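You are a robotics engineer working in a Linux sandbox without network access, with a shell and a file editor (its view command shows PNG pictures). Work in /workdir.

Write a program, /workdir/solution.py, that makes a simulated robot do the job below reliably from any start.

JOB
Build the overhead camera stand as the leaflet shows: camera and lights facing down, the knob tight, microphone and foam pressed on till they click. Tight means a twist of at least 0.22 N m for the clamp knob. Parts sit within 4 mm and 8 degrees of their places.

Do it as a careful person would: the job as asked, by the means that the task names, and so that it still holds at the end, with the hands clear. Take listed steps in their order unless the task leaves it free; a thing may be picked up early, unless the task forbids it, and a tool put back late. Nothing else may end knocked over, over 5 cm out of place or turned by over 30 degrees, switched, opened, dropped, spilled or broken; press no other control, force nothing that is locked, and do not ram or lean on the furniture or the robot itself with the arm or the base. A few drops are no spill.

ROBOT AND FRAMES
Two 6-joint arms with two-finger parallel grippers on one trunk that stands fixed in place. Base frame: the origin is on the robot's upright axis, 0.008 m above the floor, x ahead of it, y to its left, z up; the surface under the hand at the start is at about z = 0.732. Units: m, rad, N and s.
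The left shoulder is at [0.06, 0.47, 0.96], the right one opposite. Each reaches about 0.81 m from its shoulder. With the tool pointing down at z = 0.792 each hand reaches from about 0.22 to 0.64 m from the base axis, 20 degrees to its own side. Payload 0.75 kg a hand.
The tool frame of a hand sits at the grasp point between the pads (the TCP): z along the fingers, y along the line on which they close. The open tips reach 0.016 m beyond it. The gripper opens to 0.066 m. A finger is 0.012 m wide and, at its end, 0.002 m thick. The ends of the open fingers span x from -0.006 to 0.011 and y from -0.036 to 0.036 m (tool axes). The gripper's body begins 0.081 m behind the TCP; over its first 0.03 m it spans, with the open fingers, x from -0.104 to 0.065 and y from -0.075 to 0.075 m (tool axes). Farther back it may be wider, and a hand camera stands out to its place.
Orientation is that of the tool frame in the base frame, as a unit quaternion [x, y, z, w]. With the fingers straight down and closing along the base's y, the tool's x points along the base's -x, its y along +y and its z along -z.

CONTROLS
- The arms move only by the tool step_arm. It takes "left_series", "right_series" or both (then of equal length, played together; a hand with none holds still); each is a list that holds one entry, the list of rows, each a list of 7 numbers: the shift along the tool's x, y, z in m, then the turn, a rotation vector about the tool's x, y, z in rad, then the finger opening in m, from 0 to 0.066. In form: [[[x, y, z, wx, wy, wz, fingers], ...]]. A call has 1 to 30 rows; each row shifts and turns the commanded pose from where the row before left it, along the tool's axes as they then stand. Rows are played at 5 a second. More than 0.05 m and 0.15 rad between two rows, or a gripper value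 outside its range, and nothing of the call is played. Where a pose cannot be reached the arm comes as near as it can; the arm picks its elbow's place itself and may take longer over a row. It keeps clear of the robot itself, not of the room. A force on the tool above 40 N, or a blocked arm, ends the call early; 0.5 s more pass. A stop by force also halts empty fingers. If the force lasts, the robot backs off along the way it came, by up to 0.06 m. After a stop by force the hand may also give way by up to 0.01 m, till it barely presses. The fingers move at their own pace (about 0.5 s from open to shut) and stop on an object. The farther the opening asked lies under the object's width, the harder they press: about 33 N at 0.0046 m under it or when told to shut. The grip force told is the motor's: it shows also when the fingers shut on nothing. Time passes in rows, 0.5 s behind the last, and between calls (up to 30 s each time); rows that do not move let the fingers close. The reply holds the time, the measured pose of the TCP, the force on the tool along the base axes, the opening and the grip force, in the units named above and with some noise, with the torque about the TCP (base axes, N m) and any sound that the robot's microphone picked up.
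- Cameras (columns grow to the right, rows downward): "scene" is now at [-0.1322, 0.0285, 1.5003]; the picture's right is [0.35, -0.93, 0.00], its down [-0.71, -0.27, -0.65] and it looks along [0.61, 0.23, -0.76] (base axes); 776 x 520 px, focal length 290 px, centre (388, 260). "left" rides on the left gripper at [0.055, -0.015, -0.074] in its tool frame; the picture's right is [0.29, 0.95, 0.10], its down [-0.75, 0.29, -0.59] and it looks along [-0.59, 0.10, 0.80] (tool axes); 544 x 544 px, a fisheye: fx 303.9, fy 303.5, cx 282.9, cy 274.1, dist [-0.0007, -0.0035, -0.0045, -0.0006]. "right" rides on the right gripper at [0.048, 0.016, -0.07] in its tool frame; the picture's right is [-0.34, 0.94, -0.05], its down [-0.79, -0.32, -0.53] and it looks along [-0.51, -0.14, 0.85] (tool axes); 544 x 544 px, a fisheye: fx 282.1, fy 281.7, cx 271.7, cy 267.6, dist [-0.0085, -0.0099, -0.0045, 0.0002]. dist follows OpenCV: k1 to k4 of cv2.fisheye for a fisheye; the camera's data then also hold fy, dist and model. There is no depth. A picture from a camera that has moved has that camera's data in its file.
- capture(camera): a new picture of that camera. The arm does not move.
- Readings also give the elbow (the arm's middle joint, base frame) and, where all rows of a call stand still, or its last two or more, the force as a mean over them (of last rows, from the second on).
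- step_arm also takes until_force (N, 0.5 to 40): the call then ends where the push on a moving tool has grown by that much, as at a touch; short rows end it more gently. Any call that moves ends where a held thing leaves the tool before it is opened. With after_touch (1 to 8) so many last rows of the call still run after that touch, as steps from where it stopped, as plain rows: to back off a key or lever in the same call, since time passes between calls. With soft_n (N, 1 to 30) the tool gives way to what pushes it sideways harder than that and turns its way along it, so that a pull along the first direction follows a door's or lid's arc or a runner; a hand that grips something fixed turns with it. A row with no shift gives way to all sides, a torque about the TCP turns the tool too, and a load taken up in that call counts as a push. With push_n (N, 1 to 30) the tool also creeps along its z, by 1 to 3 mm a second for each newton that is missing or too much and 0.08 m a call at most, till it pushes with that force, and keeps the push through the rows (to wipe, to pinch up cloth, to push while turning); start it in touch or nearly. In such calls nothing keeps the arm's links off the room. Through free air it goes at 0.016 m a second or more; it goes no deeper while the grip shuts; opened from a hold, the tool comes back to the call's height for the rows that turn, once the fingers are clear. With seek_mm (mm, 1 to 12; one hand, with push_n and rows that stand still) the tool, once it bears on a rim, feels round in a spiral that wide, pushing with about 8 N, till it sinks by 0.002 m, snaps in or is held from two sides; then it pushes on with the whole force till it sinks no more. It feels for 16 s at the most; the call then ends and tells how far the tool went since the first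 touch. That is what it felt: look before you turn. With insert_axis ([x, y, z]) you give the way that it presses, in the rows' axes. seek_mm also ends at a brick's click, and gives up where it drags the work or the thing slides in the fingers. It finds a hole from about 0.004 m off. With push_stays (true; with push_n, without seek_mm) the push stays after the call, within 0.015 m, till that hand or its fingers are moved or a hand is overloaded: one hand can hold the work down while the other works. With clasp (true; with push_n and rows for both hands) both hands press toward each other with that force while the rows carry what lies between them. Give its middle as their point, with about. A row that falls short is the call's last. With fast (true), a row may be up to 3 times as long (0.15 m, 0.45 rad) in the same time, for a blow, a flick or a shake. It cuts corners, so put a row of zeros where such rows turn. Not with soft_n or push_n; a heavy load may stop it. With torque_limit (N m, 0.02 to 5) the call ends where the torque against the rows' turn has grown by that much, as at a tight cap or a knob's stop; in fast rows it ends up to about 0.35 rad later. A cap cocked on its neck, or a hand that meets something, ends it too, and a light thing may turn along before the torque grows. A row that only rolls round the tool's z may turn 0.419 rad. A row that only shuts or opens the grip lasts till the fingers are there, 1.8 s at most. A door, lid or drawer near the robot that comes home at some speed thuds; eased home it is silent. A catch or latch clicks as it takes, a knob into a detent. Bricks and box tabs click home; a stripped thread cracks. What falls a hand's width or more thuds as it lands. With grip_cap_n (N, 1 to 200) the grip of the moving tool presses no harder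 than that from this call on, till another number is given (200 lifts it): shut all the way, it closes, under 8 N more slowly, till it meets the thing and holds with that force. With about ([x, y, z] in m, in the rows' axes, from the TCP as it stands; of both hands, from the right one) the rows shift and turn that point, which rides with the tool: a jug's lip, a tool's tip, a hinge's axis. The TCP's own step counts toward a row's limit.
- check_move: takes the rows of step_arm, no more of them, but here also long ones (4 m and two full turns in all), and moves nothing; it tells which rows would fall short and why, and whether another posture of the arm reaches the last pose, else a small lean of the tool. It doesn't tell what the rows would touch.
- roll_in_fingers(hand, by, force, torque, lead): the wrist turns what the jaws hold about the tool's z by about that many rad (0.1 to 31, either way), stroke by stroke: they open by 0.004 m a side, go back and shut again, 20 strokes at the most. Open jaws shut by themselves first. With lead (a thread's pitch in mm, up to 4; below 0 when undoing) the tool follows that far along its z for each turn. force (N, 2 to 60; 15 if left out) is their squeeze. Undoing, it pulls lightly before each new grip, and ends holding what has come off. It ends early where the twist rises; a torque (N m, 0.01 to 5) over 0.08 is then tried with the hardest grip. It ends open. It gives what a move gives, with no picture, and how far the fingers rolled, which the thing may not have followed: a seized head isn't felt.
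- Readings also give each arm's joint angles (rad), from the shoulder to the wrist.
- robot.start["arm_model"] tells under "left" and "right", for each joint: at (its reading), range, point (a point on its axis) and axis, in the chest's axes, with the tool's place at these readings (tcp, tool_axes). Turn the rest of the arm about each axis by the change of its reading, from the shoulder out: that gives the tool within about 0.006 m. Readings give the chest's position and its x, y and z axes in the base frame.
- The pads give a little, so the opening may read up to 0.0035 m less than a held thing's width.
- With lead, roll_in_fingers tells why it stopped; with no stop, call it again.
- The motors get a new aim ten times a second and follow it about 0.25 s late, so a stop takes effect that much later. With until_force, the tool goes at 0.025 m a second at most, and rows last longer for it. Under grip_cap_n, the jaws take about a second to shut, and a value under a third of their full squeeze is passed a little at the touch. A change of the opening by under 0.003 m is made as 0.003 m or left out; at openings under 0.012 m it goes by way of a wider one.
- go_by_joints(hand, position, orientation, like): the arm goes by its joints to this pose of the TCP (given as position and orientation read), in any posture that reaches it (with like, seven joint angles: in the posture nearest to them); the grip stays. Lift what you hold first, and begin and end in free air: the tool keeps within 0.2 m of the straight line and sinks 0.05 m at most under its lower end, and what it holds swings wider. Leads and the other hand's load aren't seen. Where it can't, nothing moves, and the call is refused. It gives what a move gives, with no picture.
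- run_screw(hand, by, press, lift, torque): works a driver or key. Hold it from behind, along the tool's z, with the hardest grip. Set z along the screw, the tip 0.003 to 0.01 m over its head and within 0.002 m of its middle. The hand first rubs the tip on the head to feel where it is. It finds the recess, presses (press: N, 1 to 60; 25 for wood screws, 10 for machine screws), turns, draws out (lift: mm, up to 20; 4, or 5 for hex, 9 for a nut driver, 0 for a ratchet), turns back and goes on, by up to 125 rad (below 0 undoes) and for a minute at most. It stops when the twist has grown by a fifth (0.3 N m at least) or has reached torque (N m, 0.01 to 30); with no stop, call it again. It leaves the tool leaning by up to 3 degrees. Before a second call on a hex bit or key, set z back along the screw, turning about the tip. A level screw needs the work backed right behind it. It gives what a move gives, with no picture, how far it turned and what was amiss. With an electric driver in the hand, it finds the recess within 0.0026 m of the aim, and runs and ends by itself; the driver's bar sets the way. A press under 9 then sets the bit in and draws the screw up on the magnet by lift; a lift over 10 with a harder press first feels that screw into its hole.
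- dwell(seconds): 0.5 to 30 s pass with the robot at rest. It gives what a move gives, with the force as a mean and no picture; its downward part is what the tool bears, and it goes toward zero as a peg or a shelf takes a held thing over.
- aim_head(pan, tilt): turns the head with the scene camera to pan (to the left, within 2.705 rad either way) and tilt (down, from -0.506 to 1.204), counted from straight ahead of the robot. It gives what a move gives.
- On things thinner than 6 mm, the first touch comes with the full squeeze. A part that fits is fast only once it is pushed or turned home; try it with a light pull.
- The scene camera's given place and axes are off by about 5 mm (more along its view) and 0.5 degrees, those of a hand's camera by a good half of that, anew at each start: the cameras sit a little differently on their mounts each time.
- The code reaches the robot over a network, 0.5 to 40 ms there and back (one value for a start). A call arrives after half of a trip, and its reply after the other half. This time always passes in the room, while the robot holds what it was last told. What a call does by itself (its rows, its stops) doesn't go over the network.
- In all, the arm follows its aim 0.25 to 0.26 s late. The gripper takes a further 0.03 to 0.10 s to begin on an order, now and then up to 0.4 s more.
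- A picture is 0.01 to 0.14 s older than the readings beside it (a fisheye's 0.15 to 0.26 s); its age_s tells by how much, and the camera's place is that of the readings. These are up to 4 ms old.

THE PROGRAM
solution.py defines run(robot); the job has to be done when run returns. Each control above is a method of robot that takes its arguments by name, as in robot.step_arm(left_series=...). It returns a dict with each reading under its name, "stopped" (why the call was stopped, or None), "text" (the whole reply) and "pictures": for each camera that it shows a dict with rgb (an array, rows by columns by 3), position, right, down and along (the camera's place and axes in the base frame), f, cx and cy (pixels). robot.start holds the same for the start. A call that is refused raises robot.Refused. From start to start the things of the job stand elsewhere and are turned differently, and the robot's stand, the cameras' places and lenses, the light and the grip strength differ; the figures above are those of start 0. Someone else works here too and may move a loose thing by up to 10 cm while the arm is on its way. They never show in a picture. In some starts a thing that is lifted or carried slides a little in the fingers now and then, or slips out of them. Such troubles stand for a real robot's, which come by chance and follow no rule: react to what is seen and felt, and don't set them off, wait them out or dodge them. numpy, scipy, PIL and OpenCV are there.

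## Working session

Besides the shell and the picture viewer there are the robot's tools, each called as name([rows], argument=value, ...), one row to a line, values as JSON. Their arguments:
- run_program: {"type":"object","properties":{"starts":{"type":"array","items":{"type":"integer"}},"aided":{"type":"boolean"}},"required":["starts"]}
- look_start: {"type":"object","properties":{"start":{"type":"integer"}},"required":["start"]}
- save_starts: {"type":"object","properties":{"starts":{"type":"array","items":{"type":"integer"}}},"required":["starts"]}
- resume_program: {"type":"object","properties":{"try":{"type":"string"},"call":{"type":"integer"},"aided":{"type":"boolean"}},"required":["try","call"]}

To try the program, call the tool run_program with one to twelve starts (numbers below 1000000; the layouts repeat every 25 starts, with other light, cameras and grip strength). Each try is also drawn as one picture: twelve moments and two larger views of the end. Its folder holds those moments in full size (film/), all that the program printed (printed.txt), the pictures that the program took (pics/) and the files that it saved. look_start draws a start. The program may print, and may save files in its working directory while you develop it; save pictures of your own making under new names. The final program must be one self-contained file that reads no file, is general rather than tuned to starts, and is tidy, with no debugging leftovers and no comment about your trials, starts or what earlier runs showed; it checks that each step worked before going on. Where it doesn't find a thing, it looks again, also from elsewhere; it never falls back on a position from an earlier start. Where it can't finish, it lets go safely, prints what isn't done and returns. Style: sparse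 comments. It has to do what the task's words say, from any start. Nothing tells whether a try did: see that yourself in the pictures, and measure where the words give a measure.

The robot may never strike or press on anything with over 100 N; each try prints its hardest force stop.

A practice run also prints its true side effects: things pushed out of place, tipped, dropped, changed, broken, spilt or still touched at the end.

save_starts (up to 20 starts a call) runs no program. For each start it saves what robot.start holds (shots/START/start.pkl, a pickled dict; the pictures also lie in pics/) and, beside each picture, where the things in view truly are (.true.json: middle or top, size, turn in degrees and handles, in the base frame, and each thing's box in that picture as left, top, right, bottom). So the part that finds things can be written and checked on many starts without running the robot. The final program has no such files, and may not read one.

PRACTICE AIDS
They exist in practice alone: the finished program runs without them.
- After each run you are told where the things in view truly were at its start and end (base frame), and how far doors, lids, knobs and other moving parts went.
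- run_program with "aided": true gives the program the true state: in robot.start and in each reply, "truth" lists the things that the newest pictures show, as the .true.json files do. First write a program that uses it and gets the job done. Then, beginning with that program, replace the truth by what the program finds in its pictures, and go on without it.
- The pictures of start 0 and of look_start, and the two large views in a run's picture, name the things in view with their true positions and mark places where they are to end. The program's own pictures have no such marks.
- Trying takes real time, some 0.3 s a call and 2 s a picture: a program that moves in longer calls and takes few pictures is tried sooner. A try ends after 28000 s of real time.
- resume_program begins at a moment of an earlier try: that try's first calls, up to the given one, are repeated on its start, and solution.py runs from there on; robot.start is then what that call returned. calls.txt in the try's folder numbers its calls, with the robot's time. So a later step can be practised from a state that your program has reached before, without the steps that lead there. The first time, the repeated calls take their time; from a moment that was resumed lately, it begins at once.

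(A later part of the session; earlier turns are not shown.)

View /workdir/tmp/a.png

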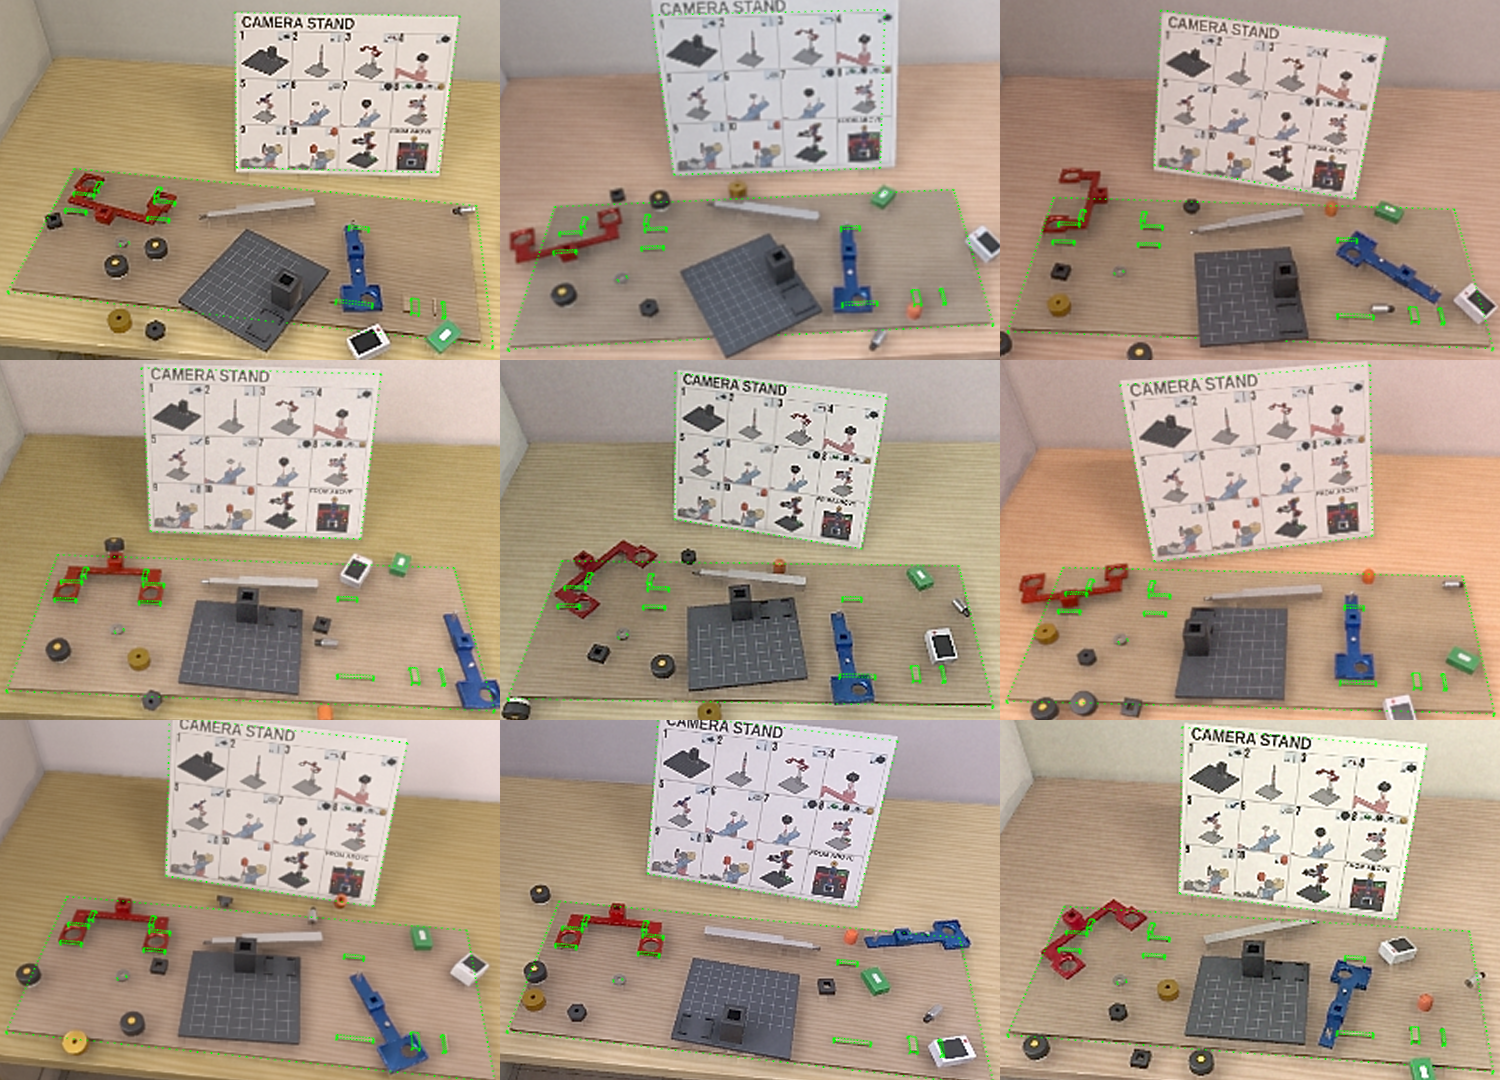

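```bash
cd /workdir && ls && wc -l src/* dev/*.py && cat mk.sh && cat src/a_geom.py src/b_shape.py
```

```text
__pycache__
dev
mk.sh
pics
runs
shots
solution.py
src
start0
tmp
   119 src/a_geom.py
   140 src/b_shape.py
   216 src/c_parts.py
   166 src/d_view.py
   188 src/e_arm.py
   209 src/f_world.py
   126 src/g_space.py
   127 src/h_plan.py
    66 src/i_find.py
    20 dev/an1.py
    20 dev/an10.py
    12 dev/an11.py
    23 dev/an12.py
    12 dev/an13.py
    20 dev/an14.py
    14 dev/an15.py
    24 dev/an16.py
    28 dev/an17.py
    19 dev/an18.py
    15 dev/an19.py
    26 dev/an2.py
    15 dev/an3.py
    22 dev/an4.py
    28 dev/an5.py
    14 dev/an6.py
    22 dev/an7.py
    11 dev/an8.py
    29 dev/an9.py
    38 dev/data.py
    36 dev/dbg.py
    38 dev/e1.py
    24 dev/e2.py
   106 dev/e3.py
    17 dev/e4.py
    23 dev/e5.py
    49 dev/e6.py
    18 dev/e7.py
    31 dev/fit0.py
    17 dev/lib.py
   104 dev/models.py
     8 dev/mont.py
    27 dev/replay.py
     6 dev/resume.py
    28 dev/u.py
    96 dev/v0.py
    88 dev/x0.py
  2485 total
#!/bin/bash
cd /workdir; cat src/[a-h]_*.py dev/dbg.py "$@" > solution.py; python3 -m py_compile solution.py
"""Builds the overhead camera stand.

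The parts are found by colour and located by fitting their edges in the hand cameras' pictures. One Kalman
filter holds their poses together with the arms' joint offsets, the camera mounts and the kit's size.
Each part is then picked (and regripped if need be), sighted over its seat, lowered by feel and checked.
"""
import functools
import heapq
import itertools

import cv2
import numpy as np
from scipy.spatial import ConvexHull
from scipy.spatial.transform import Rotation

MM = 0.001
DEG = np.pi / 180
X, Y, Z = np.eye(3)
norm = np.linalg.norm


class Trouble(Exception):
    """A step did not work."""


# ---------------------------------------------------------------- geometry

def unit(v):
    v = np.asarray(v, float)
    return v / np.maximum(norm(v, axis=-1, keepdims=True), 1e-12)


def rot(vector):
    return cv2.Rodrigues(np.asarray(vector, float))[0]


def rotvec(R):
    return Rotation.from_matrix(R).as_rotvec()


def pose(R=np.eye(3), p=np.zeros(3)):
    T = np.zeros(np.broadcast_shapes(np.shape(R)[:-2], np.shape(p)[:-1]) + (4, 4))
    T[..., :3, :3], T[..., :3, 3], T[..., 3, 3] = R, p, 1
    return T


def turn(axis, angles):
    """Poses turned about a coordinate axis (0, 1 or 2)."""
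    i, j = (axis + 1) % 3, (axis + 2) % 3
    T = np.tile(np.eye(4), np.shape(angles) + (1, 1))
    T[..., i, i] = T[..., j, j] = np.cos(angles)
    T[..., j, i] = np.sin(angles)
    T[..., i, j] = -T[..., j, i]
    return T


def spins(count):
    return turn(2, np.arange(count) * 2 * np.pi / count)


def inv(T):
    R = np.swapaxes(T[..., :3, :3], -1, -2)
    return pose(R, -(R @ T[..., :3, 3:])[..., 0])


def apply(T, points):
    shift = T[..., None, :3, 3] if np.ndim(points) > 1 else T[..., :3, 3]
    return np.asarray(points) @ np.swapaxes(T[..., :3, :3], -1, -2) + shift


def moved(T, shift):
    return pose(T[..., :3, :3], T[..., :3, 3] + shift)


def turned(T, R, pivot):
    return pose(R, pivot - R @ pivot) @ T


def step(d):
    """The pose of a shift and a rotation vector."""
    return pose(rot(d[3:]), d[:3])


def gap(A, B):
    """The step from A to B in the axes of A."""
    D = inv(A) @ B
    return np.r_[D[:3, 3], rotvec(D[:3, :3])]


def skew(v):
    return np.array([[0, -v[2], v[1]], [v[2], 0, -v[0]], [-v[1], v[0], 0]])


def adjoint(T):
    A = np.zeros((6, 6))
    A[:3, :3] = A[3:, 3:] = T[:3, :3]
    A[:3, 3:] = skew(T[:3, 3]) @ T[:3, :3]
    return A


def swing(a, b):
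    """The shortest rotation from direction a to direction b."""
    return rot(unit(np.cross(a, b) + 1e-11 * X) * angle(a, b))


def angle(a, b):
    return np.arctan2(norm(np.cross(a, b), axis=-1), np.sum(np.multiply(a, b), -1))


def heading(v):
    return np.arctan2(v[..., 1], v[..., 0])


def ramp(value, zero, one):
    return np.clip((value - zero) / (one - zero), 0, 1)


def wrap(a, period=2 * np.pi):
    return (a + period / 2) % period - period / 2


# ---------------------------------------------------------------- shapes

class Shape:
    """A part as convex solids, sampled edges and coloured spots. Built in mm, kept in m."""

    def __init__(self, scale, pitch=2.0):
        self.k, self.pitch = scale * MM, pitch
        self.edges = np.zeros((0, 14))      # point, tangent, two face normals, drawn (1) or sunk (-1), number
        self.spots = np.zeros((0, 7))       # point, normal, colour
        self.solids, self.corners, self.cones = [], [], []

    def _edge(self, points, tangents, n1, n2, line=False):
        rows = np.zeros((len(points), 14))
        rows[:, :3], rows[:, 3:6], rows[:, 6:9], rows[:, 9:12] = points * self.k, tangents, n1, n2
        rows[:, 12:] = line, len(self.edges)
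        self.edges = np.vstack([self.edges, rows])

    def segment(self, a, b, n1=Z, n2=Z, line=False):
        a, b = np.array(a, float), np.array(b, float)
        length = norm(b - a)
        n = int(np.ceil(2 * (length / self.pitch) ** 0.7))
        end = min(0.3, 1.5 / length)
        self._edge(a + np.linspace(end, 1 - end, n)[:, None] * (b - a), unit(b - a), n1, n2, line)

    def circle(self, x, y, r, z, face=1, wall=0):
        n = int(np.ceil(4 * (np.pi * r / self.pitch) ** 0.7)) + 4
        a = np.arange(n) * 2 * np.pi / n
        out = np.c_[np.cos(a), np.sin(a), 0 * a]
        self._edge([x, y, z] + r * out, np.cross(Z, out), face * Z, wall * out if wall else face * Z)

    def outline(self, x0, x1, y0, y1, z, face=1, sunk=False):
        ring = [(x0, y0, z), (x1, y0, z), (x1, y1, z), (x0, y1, z)]
        for a, b in zip(ring, np.roll(ring, -1, 0)):
            self.segment(a, b, face * Z, face * Z, -sunk)

    def solid(self, corners):
        corners = np.array(corners, float) * self.k
        self.corners.append(corners)
        self.solids.append(np.unique(ConvexHull(corners).equations.round(7), axis=0))

    def prism(self, ring, z0, z1, foot=True):
        ring = np.c_[ring, np.zeros(len(ring))]
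        after = np.roll(ring, -1, 0)
        walls = unit(np.cross(after - ring, Z))
        for a, b, wall, before in zip(ring, after, walls, np.roll(walls, 1, 0)):
            self.segment(a + z1 * Z, b + z1 * Z, Z, wall)
            if foot:
                self.segment(a + z0 * Z, b + z0 * Z, -Z, wall)
            self.segment(a + z0 * Z, a + z1 * Z, before, wall)
        self.solid(np.vstack([ring + z0 * Z, ring + z1 * Z]))

    def box(self, x0, x1, y0, y1, z0, z1, foot=True):
        (x0, x1), (y0, y1) = sorted((x0, x1)), sorted((y0, y1))
        self.prism([(x0, y0), (x1, y0), (x1, y1), (x0, y1)], z0, z1, foot)

    def tray(self, x, y, half_x, half_y, z0, z1, wall=2.8):
        for k in (-1, 1):
            self.box(x + k * half_x, x + k * (half_x - wall), y - half_y, y + half_y, z0, z1, foot=False)
            for j in (-1, 1):
                self.box(x + k * (half_x - wall), x + k * 0.46 * half_x, y + j * half_y, y + j * (half_y - wall),
                         z0, z1, foot=False)

    def round(self, r, z0, z1, x=0, y=0, top=None, rims=(-1, 1)):
        top = top or r
        for face in rims:
            self.circle(x, y, *((top, z1) if face > 0 else (r, z0)), face, 1)
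        self.cones.append(np.array([x, y, r, top, z0, z1]) * self.k)
        self.solid([(x + s * np.cos(a), y + s * np.sin(a), z)
                    for a in np.arange(12) * np.pi / 6 for s, z in ((r, z0), (top, z1))])

    def paint(self, colour, points, normals=Z):
        rows = np.zeros((len(points), 7))
        rows[:, :3], rows[:, 3:6], rows[:, 6] = np.array(points) * self.k, normals, COLOURS.index(colour)
        self.spots = np.vstack([self.spots, rows])

    def paint_ring(self, colour, r, z, face=1, x=0, y=0, n=10):
        a = (np.arange(n) + 0.5) * 2 * np.pi / n
        out = np.c_[np.cos(a), np.sin(a), 0 * a]
        self.paint(colour, [x, y, z] + r * out, face * Z if face else out)

    def finish(self, prune=True):
        """Drops the edges that lie inside the part or on a joint between its solids."""
        e, keep = self.edges, np.ones(len(self.edges), bool)
        n1, n2 = e[:, 6:9], e[:, 9:12]
        for probe in (0.6 * n1 - 0.2 * n2, 0.6 * n2 - 0.2 * n1):
            keep &= depth_in(self.solids, e[:, :3] + probe * MM) < 0
        self.edges = e[keep | (e[:, 12] < 0) | (not prune)]
        self.points = np.vstack(self.corners)
        self.middle = (self.points.min(0) + self.points.max(0)) / 2
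        self.radius = norm(self.points - self.middle, axis=1).max()
        return self

    def seen_from(self, eye):
        """The edge samples that show from a point given in the part's frame."""
        e = self.edges
        ray = unit(eye - e[:, :3])
        f1, f2 = (ray * e[:, 6:9]).sum(1), (ray * e[:, 9:12]).sum(1)
        rows = [e[np.maximum(f1, f2) > 0.12]]
        for i, (x, y, r0, r1, z0, z1) in enumerate(self.cones):
            d = norm(eye[:2] - [x, y])
            r = r0 + (r1 - r0) * (eye[2] - z0) / (z1 - z0)
            if d < 1.15 * abs(r) or d < 0.3 * abs(eye[2] - z0):
                continue
            u = np.linspace(0.15, 0.85, max(2, int((z1 - z0) / self.k / self.pitch)))[:, None]
            for side in (-1, 1):
                out = rot(Z * (heading(eye - [x, y, 0]) + side * np.arccos(r / d)))[:, 0]
                a, b = [x, y, z0] + r0 * out, [x, y, z1] + r1 * out
                rest = np.r_[unit(b - a), out, out, 0, -2 * i - 1 - (side > 0)]
                rows.append(np.c_[a + u * (b - a), np.tile(rest, (len(u), 1))])
        e = np.vstack(rows)
        lifted = e[:, :3] + 1.5 * MM * e[:, 6:9] * (e[:, 12:13] < 0)
        return e[~hidden(self.solids, eye, lifted, -0.25 * MM)]


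def stack(solids):
    return np.vstack(solids), np.cumsum([0] + [len(s) for s in solids[:-1]])


def placed(solids, T):
    back = inv(T)
    return [s @ back for s in solids]


def depth_in(solids, points):
    """How deep each point lies in the nearest solid; negative outside."""
    planes, starts = stack(solids)
    return -np.maximum.reduceat(points @ planes[:, :3].T + planes[:, 3], starts, 1).min(1)


def hidden(solids, eye, points, margin):
    if not solids or not len(points):
        return np.zeros(len(points), bool)
    planes, starts = stack(solids)
    slope = ((points - eye) @ planes[:, :3].T).astype(np.float32) + 1e-12
    t = (margin - planes[:, :3] @ eye - planes[:, 3]).astype(np.float32) / slope
    enter = np.maximum.reduceat(np.where(slope < 0, t, 0), starts, 1)
    leave = np.minimum.reduceat(np.where(slope > 0, t, 1), starts, 1)
    return (np.maximum(enter, 0) < np.minimum(leave, 1)).any(1)
```

```bash
cd /workdir && cat src/c_parts.py src/d_view.py
```

```text
# ---------------------------------------------------------------- the kit
# Sizes in mm. Each part's z is up as built, its y points to the stand's rear and its origin is at its foot.

COLOURS = ("dark", "pale", "red", "orange", "yellow", "green", "blue")


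def draw_board(m):
    m.box(-400, 400, -160, 160, -8, 0, foot=False)
    ribs = [(x, y, 20, 3) for x in (-350, -190) for y in (36, 82)] + [(x, 108, 4, 12) for x in (-330, -210)]
    for x, y, a, b in ribs + [(180, 63, 18, 3.5), (180, -110, 30, 3), (279, -103, 6, 15), (325, -103, 2, 15)]:
        m.box(x - a, x + a, y - b, y + b, 0, 8, foot=False)
    m.round(8, 0, 7, -235, -30, rims=())


def draw_leaflet(m):
    face = unit([0, -270, 130])
    corners = [(-213, 0, 0), (213, 0, 0), (213, 130, 270), (-213, 130, 270)]
    for a, b in zip(corners, np.roll(corners, -1, 0)):
        m.segment(a, b, face, face)
    m.solid(corners + [(-213, 196, 0), (213, 196, 0)])
    m.paint("pale", [(x, 130 * u, 270 * u) for x in (-195, -100, 0, 100, 195) for u in (0.06, 0.3, 0.6, 0.85)], face)


def draw_base(m):
    m.box(-99.7, 99.7, -151.7, 27.7, 2.8, 12)
    m.box(-18.6, 18.6, -18.6, 18.6, 12, 67.3)
    m.outline(-10.1, 10.1, -10.1, 10.1, 66.1, sunk=True)
    for x in range(-80, 81, 20):
        m.segment((x, -144, 12), (x, -20, 12), line=True)
    for y in range(-132, -31, 20):
        m.segment((-92, y, 12), (92, y, 12), line=True)
    m.tray(62, 0, 28.5, 19.5, 12, 17.6)
    m.paint("dark", [(x, y, 12) for x in (-90, -50, 50, 90) for y in (-142, -82, -42, 23)])


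def draw_post(m):
    m.box(-10, 10, -10, 10, 0, 150.3)
    m.box(-6, 6, -6, 6, 150.3, 207, foot=False)
    m.round(3.75, 207, 222.7, rims=(1,))
    for side in spins(4)[:, :3, 0]:
        m.paint("pale", [(10 if z < 150 else 6) * side + z * Z for z in range(8, 205, 16)], side)


def draw_hub(m, height, colour):
    m.box(-13.95, 13.95, -13.95, 13.95, 0.3, height - 0.3)
    for z, face in ((0.3, -1), (height - 0.3, 1)):
        m.outline(-6.15, 6.15, -6.15, 6.15, z, face)
        m.paint_ring(colour, 11, z, face, n=8)
    for side in spins(4)[:, :3, 0]:
        m.paint(colour, [14 * side + k * np.cross(side, Z) + height / 2 * Z for k in (-8, 8)], side)


def draw_yoke(m):
    draw_hub(m, 22, "red")
    m.box(-92, 92, -28, -13.95, 0.3, 7.4)
    for k in (-1, 1):
        m.box(68 * k, 92 * k, -53, -28, 0.3, 7.4)
        m.box(58 * k, 102 * k, -97, -53, 0.3, 7.4)
        for z, face in ((0.3, -1), (7.4, 1)):
            m.circle(80 * k, -75, 15.45, z, face)
            m.paint("red", [(x * k, y, z) for x, y in ((25, -21), (55, -21), (80, -21), (80, -45), (64, -91),
                                                      (96, -91), (64, -59), (96, -59))], face * Z)


def draw_boom(m):
    draw_hub(m, 22, "blue")
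    m.box(-12, 12, 13.95, 69.7, 0.3, 7.6)
    m.box(-12, 12, -76.2, -13.95, 0.3, 7.6)
    m.box(-32.8, 32.8, -123.8, -76.2, 0.3, 7)
    m.round(3.6, 7.6, 31.3, y=56, rims=(1,))
    m.round(3.2, 7.6, 17, y=-48, rims=(1,))
    m.tray(0, -100, 32.8, 23.8, 7, 13.6)
    for z, face in ((0.3, -1), (7.6, 1)):
        m.circle(12.2, -100, 12.45, min(z, 7), face)
        m.paint("blue", [(x, y, z) for x in (-8, 8) for y in (64, 30, -30, -65)]
                + [(-22, -88, z), (-22, -112, z), (-8, -100, z), (24, -116, z), (24, -84, z)], face * Z)


def draw_spacer(m):
    draw_hub(m, 14, "dark")


def draw_ring(m, radius, height, bore, colour):
    m.round(radius, 0, height)
    m.paint_ring(colour, radius, height / 2, 0)
    for z, face in ((0, -1), (height, 1)):
        m.circle(0, 0, bore, z, face)
        m.paint_ring(colour, 0.7 * radius, z, face)


def draw_washer(m):
    draw_ring(m, 12, 3, 4.3, "pale")


def draw_weight(m):
    draw_ring(m, 19, 18, 4.5, "yellow")


def draw_knob(m):
    m.prism(17 * spins(6)[:, :2, 0], 8, 20)
    m.round(9, 0, 8, rims=(-1,))
    m.circle(0, 0, 4.15, 20)
    m.paint_ring("dark", 10, 20)
    m.paint_ring("dark", 12, 8, -1)
    m.paint_ring("dark", 14.8, 14, 0, n=6)


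def draw_puck(m):
    m.round(20, 9.6, 27.3)
    m.round(14.8, 0.3, 9.6, rims=(-1,))
    m.circle(0, 0, 5.1, 28)
    m.paint_ring("dark", 13, 27.3)
    m.paint_ring("dark", 20, 18, 0)
    m.paint_ring("yellow", 2, 28, n=4)
    m.paint_ring("pale", 14.8, 4, 0)
    m.paint_ring("pale", 8, 0.3, -1)


def draw_battery(m):
    m.box(-25, 25, -16, 16, 0.5, 17.6)
    m.outline(-10.3, 10.3, -4.75, 4.75, 17.8)
    m.paint("pale", [(x, 0, 17.8) for x in (-6, 0, 6)])
    for k in (-1, 1):
        m.paint("green", [(x, y, 9 + 8.6 * k) for x in (-18, 0, 18) for y in (-11, 11)], k * Z)
        m.paint("green", [(x, 16 * k, 9) for x in (-18, 0, 18)], k * Y)
        m.paint("green", [(25 * k, y, 9) for y in (-9, 9)], k * X)


def draw_camera(m):
    m.box(-28.7, 28.7, -19.9, 19.9, 8.2, 30.5)
    m.round(11.7, 0, 8.2, x=12.2, rims=(-1,))
    m.outline(-25.4, 15.6, -16.2, 16.2, 31)
    m.circle(22, 9.1, 3.1, 31)
    m.paint("dark", [(x, y, 31) for x in (-21, -5, 10) for y in (-10, 10)])
    m.paint("pale", [(22, y, 30.5) for y in (-14, -8, -2)])
    m.paint_ring("red", 0.5, 31, x=22, y=9.1, n=2)
    for k in (-1, 1):
        m.paint("pale", [(x, 20 * k, 20) for x in (-18, 0, 18)], k * Y)
        m.paint("pale", [(29 * k, y, 20) for y in (-10, 10)], k * X)
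        m.paint("pale", [(x, 10 * k, 8.2) for x in (-22, -10)], -Z)


def draw_microphone(m):
    m.round(9, 0, 26)
    m.round(5.9, 26, 37, rims=(-1,))
    m.round(5.9, 37, 39, top=4, rims=(1,))
    m.circle(0, 0, 3.6, 0, -1)
    for colour, radius, z in (("pale", 9, 6), ("pale", 9, 19), ("dark", 5.9, 30), ("dark", 5.9, 35)):
        m.paint_ring(colour, radius, z, 0)
    m.paint_ring("dark", 2, 39, n=3)


def draw_foam(m):
    m.round(12, 0, 19)
    m.round(12, 19, 25, top=8.9, rims=(1,))
    m.circle(0, 0, 6.2, 0, -1)
    for radius, z, face in ((12, 5, 0), (12, 15, 0), (5, 25, 1), (9, 0, -1)):
        m.paint_ring("orange", radius, z, face)


def finger_shape(opening):
    m = Shape(1, 1.5)
    for k in (-1, 1):
        a, b, c, d, e, f, g, h, *root = (np.array([x, k * (y + opening / MM / 2), z]) for x, y, z in (
            (-1.5, -0.1, 16), (8.6, -0.1, 16), (-17.6, 4.3, -30), (17.2, 4.8, -30), (8.6, 1.45, 16), (17.2, 22.7, -30),
            (-1.5, 1.45, 16), (-17.6, 22.7, -30), (-24, 2, -54), (-24, 24, -54), (22, 2, -42), (22, 25, -42),
            (30, 0, -53), (30, 24, -53), (24, 0, -80), (24, 24, -80)))
        flank = unit(np.cross(Y, b - d))
        m.segment(a, c, -k * Y, -X)
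        m.segment(b, d, -k * Y, flank)
        m.segment(e, f, flank, k * unit(np.cross(e - f, X)))
        m.segment(a, b, -k * Y, Z)
        m.solid([a, b, c, d, e, f, g, h])
        m.solid([c, d, f, h] + root[:4])
        m.solid(root)
    return m.finish(prune=False)


class Kind:
    """What a part looks like, where it goes and how it may be held.

    seat: the part that carries it and its place there; rise: how far above that it first meets its seat;
    sides: turns about z that leave it the same (0: round); flips: it fits either way up;
    grips: middle, closing axis and width of each pinch, with how far the fingertips reach past the middle.
    """

    def __init__(self, draw, colours, seat=None, rise=0, sides=1, grips=(), flips=False, pitch=1.5):
        self.draw, self.seat, self.rise, self.sides, self.grips, self.pitch = draw, seat, rise, sides, grips, pitch
        self.colours = [COLOURS.index(colour) for colour in colours.split()]
        self.twins = spins(sides or 24)
        if flips:
            self.twins = np.concatenate([self.twins, self.twins @ turn(0, np.pi)])


HUB_GRIPS = [((0, -1, 12), X, 28, 7), ((0, 0, 16), Y, 28, 4)]
KIT = {
    "board": Kind(draw_board, "", pitch=5),
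    "leaflet": Kind(draw_leaflet, "pale", pitch=7),
    "base": Kind(draw_base, "dark", pitch=3),
    "post": Kind(draw_post, "pale", ("base", 0, 0, 12), 56, 4, [((0, 0, z), Y, 20, 6) for z in (100, 125)], pitch=2.5),
    "yoke": Kind(draw_yoke, "red", ("post", 0, 0, 150), 73, 1, HUB_GRIPS, pitch=3),
    "spacer": Kind(draw_spacer, "dark", ("post", 0, 0, 172), 51, 4, [((0, 0, 7), Y, 28, 2)], flips=True),
    "boom": Kind(draw_boom, "blue", ("post", 0, 0, 186), 37, 1, HUB_GRIPS, pitch=2.5),
    "washer": Kind(draw_washer, "pale", ("post", 0, 0, 208), 15, 0, [((0, 0, 1.5), Y, 24, 2.5)], flips=True),
    "knob": Kind(draw_knob, "dark", ("post", 0, 0, 211), 12, 6, [((0, 0, 14), Y, 33, 5), ((0, 0, 14), X, 34, 5)]),
    "battery": Kind(draw_battery, "green", ("base", 62, 0, 12), 6, 2, [((0, 0, 11), Y, 32, 2), ((0, 0, 12), X, 50, 2)]),
    "first light": Kind(draw_puck, "dark", ("yoke", 80, -75, -2.2), 9.5, 0, [((0, 0, 19), Y, 40, 4)]),
    "second light": Kind(draw_puck, "dark", ("yoke", -80, -75, -2.2), 9.5, 0, [((0, 0, 19), Y, 40, 4)]),
    "weight": Kind(draw_weight, "yellow", ("boom", 0, 56, 8), 24, 0, [((0, 0, 9), Y, 38, 3)], flips=True),
    "camera": Kind(draw_camera, "pale dark", ("boom", 0, -100, -0.5), 8, 1,
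                   [((0, 0, 22), Y, 40, 4), ((0, 0, 23), X, 58, 4)]),
    "microphone": Kind(draw_microphone, "pale", ("boom", 0, -48, 8), 10, 0, [((0, 0, 16), Y, 18, 4)]),
    "foam": Kind(draw_foam, "orange", ("microphone", 0, 0, 26), 13, 0, [((0, 0, 12), Y, 24, 5)]),
}


# ---------------------------------------------------------------- pictures

def camera_pose(picture):
    axes = np.stack([picture["right"], picture["down"], picture["along"]], 1)
    return pose(Rotation.from_matrix(axes).as_matrix(), picture["position"])


class Match:
    """A shape's pose in a camera's frame, with the share of its edges and colours that were found there."""

    def __init__(self, M, score=0.0, count=0, information=None):
        self.M, self.score, self.count, self.information = M, score, count, information


class Head:
    name, q = "scene", None

    def __init__(self):
        self.mount, self.white = None, np.ones(3)

    def eye(self, _):
        return self.mount


class View:
    def __init__(self, picture, camera):
        self.camera, self.q, self.lens = camera, camera.q, picture.get("dist")
        self.focal = np.array([picture["f"], picture.get("fy", picture["f"])])
        self.centre = np.array([picture["cx"], picture["cy"]])
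        self.image = cv2.GaussianBlur(picture["rgb"].astype(np.float32), (0, 0), 0.7)
        self.size = np.array(self.image.shape[1::-1])
        self.fingers = [] if self.q is None else placed(finger_shape(camera.width).solids, inv(camera.mount))
        self.blockers = self.fingers
        self.grains = {}

    @property
    def pose(self):
        return self.camera.eye(self.q)

    def tints(self):
        """How well each pixel shows each of the colours, from 0 to 1."""
        rgb = self.image / self.camera.white.astype(np.float32)
        red, green, blue = np.moveaxis(np.log(rgb + 7), 2, 0)
        warm, gold, hue, light = red - green, green - blue, red - blue, np.log(rgb.mean(2) + 1)
        light += 1.2 * hue - np.median(np.r_[4.8, light[(hue > 0.3) & (hue < 0.8) & (light > 4)]])
        grey = ramp(np.minimum(warm, gold), -0.25, -0.12)
        return np.dstack([grey * ramp(hue, 0.8, 0.55) * ramp(light, 0.2, -0.1),
                          grey * ramp(hue, 0.38, 0.24) * ramp(light, -0.1, 0.12),
                          ramp(warm, 0.75, 1.05), ramp(warm, 0.36, 0.52) * ramp(warm, 1.3, 1.05) * ramp(gold, 0.1, 0.25),
                          ramp(gold, 0.58, 0.8) * ramp(abs(warm - 0.22), 0.4, 0.27),
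                          ramp(warm, -0.05, -0.22) * ramp(gold, 0, 0.2), ramp(gold, -0.12, -0.28)])

    def project(self, P):
        if self.lens is None:
            return P[..., :2] / np.maximum(P[..., 2:], 1e-3) * self.focal + self.centre
        r = np.hypot(P[..., 0], P[..., 1])
        t = np.arctan2(r, P[..., 2])
        bent = t * np.polyval([*self.lens[::-1], 1], t * t)
        return P[..., :2] * (bent / np.maximum(r, 1e-9))[..., None] * self.focal + self.centre

    def ray(self, uv):
        d = (uv - self.centre) / self.focal
        r = np.maximum(norm(d, axis=-1, keepdims=True), 1e-9)
        t = np.arctan(r) if self.lens is None else r / np.polyval([*self.lens[::-1], 1], r * r)
        return np.concatenate([d / r * np.sin(t), np.cos(t)], -1) @ self.pose[:3, :3].T

    def inside(self, uv):
        within = (uv > 4).all(-1) & (uv < self.size - 5).all(-1)
        return within if self.lens is None else within & (norm((uv - self.centre) / self.focal, axis=-1) < 0.95)

    def sample(self, uv, image=None, mode=cv2.INTER_CUBIC):
        uv = uv.astype(np.float32)
        return cv2.remap(self.image if image is None else image, uv[..., 0], uv[..., 1], mode,
                         borderMode=cv2.BORDER_REPLICATE)

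    def shows(self, P):
        return self.inside(self.project(P)) & (P[:, 2] > 0.01) & ~hidden(self.blockers, np.zeros(3), P, 0.7 * MM)

    def edges(self, shape, M):
        """The visible edge samples, their places in the picture and their normals there."""
        e = shape.seen_from(inv(M)[:3, 3])
        e = e[self.shows(apply(M, e[:, :3]))]
        uv = self.project(apply(M, e[:, :3]))
        return e, uv, unit(self.project(apply(M, e[:, :3] + 1e-4 * e[:, 3:6])) - uv)[:, ::-1] * [1, -1]

    def crossings(self, e, uv, normal, reach):
        """The three clearest edges across each sample: their offsets in pixels and their weights."""
        offsets = np.arange(-reach - 3, reach + 4)
        along = normal[:, None, ::-1] * [-1, 1]
        profile = sum(self.sample(uv[:, None] + offsets[:, None] * normal[:, None] + k * along)
                      for k in (-1.5, 0, 1.5)) / 3
        light = np.maximum(profile.mean(2), 0)
        ridge = 1.3 * np.maximum(2 * light[:, 2:-2] - light[:, :-4] - light[:, 4:], 0)
        change = np.where(e[:, 12:13] > 0, ridge, norm(profile[:, 3:-1] - profile[:, 1:-3], axis=2))
        a, b, c = change[:, :-2], change[:, 1:-1], change[:, 2:]
        place = offsets[3:-3] + np.clip((a - c) / np.minimum(2 * (a - 2 * b + c), -1e-6), -0.5, 0.5)
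        contrast = (b / (5 + 0.06 * light[:, 3:-3])) ** 2
        weight = ((b > a) & (b >= c)) * contrast / (1 + contrast) * np.sqrt(b / (b.max(1, keepdims=True) + 1e-6))
        best = np.argsort(-weight, 1)[:, :3]
        return np.take_along_axis(place, best, 1), np.take_along_axis(weight, best, 1)

    def slopes(self, M, points, normal):
        P = apply(M, points)
        uv = self.project(P)
        g = np.stack([((self.project(P + 1e-5 * axis) - uv) * normal).sum(1) for axis in M[:3, :3].T], 1) / 1e-5
        return uv, np.c_[g, np.cross(points, g)]

    def fit(self, shape, M, expected, doubt, reaches):
        """Pulls the shape's edges onto the picture's, against a prior pose with covariance doubt."""
        prior = np.linalg.inv(doubt)
        for reach in reaches:
            e, start, normal = self.edges(shape, M)
            if len(e) < 6:
                return Match(M)
            offsets, weights = self.crossings(e, start, normal, reach)
            for spread in reach * np.array([0.6, 0.45, 0.3, 0.3]):
                uv, J = self.slopes(M, e[:, :3], normal)
                misses = offsets - ((uv - start) * normal).sum(1)[:, None]
                trust = weights * np.exp(-0.5 * (misses / spread) ** 2)
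                pick = np.arange(len(e)), trust.argmax(1)
                W = trust[pick] / (1.5 * spread) ** 2
                H = J.T @ (J * W[:, None])
                M = M @ step(np.linalg.solve(H + prior, J.T @ (W * misses[pick]) + prior @ gap(M, expected)))
        score = trust[pick].mean() * min(1, 0.4 + 0.8 * self.agreement(shape, M)[0])
        return Match(M, score, len(e), H * 60 / (60 + len(e)))

    def spots(self, shape, M):
        """The visible colour spots: their places in the picture, their colours and their weights."""
        s, eye = shape.spots, inv(M)[:3, 3]
        facing = (unit(eye - s[:, :3]) * s[:, 3:6]).sum(1)
        seen = (facing > 0.25) & self.shows(apply(M, s[:, :3])) & ~hidden(shape.solids, eye, s[:, :3] + MM * s[:, 3:6], 0)
        return self.project(apply(M, s[seen, :3])), s[seen, 6].astype(int), facing[seen]

    def agreement(self, shape, M, shifts=np.zeros((1, 2))):
        uv, colours, weights = self.spots(shape, M)
        u, v = np.clip(uv + shifts[:, None] + 0.5, 0, self.size - 1).astype(int).T
        glare = self.image[v, u, 1] > 240
        return (weights @ np.maximum(self.tints[v, u, colours[:, None]], 0.6 * glare) + 0.4) / (weights.sum() + 0.5)

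    def directions(self, blur):
        """The picture's edges as doubled-angle vectors."""
        if blur not in self.grains:
            image = cv2.GaussianBlur(self.image, (0, 0), 0.6 * blur)
            scale = (24 + 0.32 * image.mean(2, keepdims=True)) / blur ** 0.5
            gx, gy = cv2.Sobel(image, -1, 1, 0) / scale, cv2.Sobel(image, -1, 0, 1) / scale
            xx, yy, xy = (gx * gx).sum(2), (gy * gy).sum(2), (gx * gy).sum(2)
            grain = np.dstack([xx - yy, 2 * xy]) / (1 + xx + yy)[..., None]
            self.grains[blur] = cv2.GaussianBlur(grain, (0, 0), 1.2 * blur)
        return self.grains[blur]

    def slide(self, shape, M, reach, blur=1):
        """Shifts the shape across the picture to where its edges and colours agree best."""
        e, uv, n = (a[::max(1, len(a) // 150)] for a in self.edges(shape, M))
        if len(e) < 6:
            return Match(M)
        marks = 2 * blur * np.arange(-(reach // (2 * blur)), reach // (2 * blur) + 1)
        shifts = np.stack(np.meshgrid(marks, marks), -1).reshape(-1, 2)
        found = self.sample(uv + shifts[:, None], self.directions(blur), cv2.INTER_NEAREST)
        scores = found.reshape(len(shifts), -1) @ np.c_[n[:, 0] ** 2 - n[:, 1] ** 2, 2 * n[:, 0] * n[:, 1]].ravel()
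        scores = scores / (len(e) + 8) * (0.3 + 0.7 * self.agreement(shape, M, shifts))
        middle = apply(M, e[:, :3].mean(0))
        J = (self.project(middle + 1e-5 * np.eye(3)) - self.project(middle)).T / 1e-5
        return Match(moved(M, np.linalg.pinv(J) @ shifts[scores.argmax()]), scores.max(), len(e))
```

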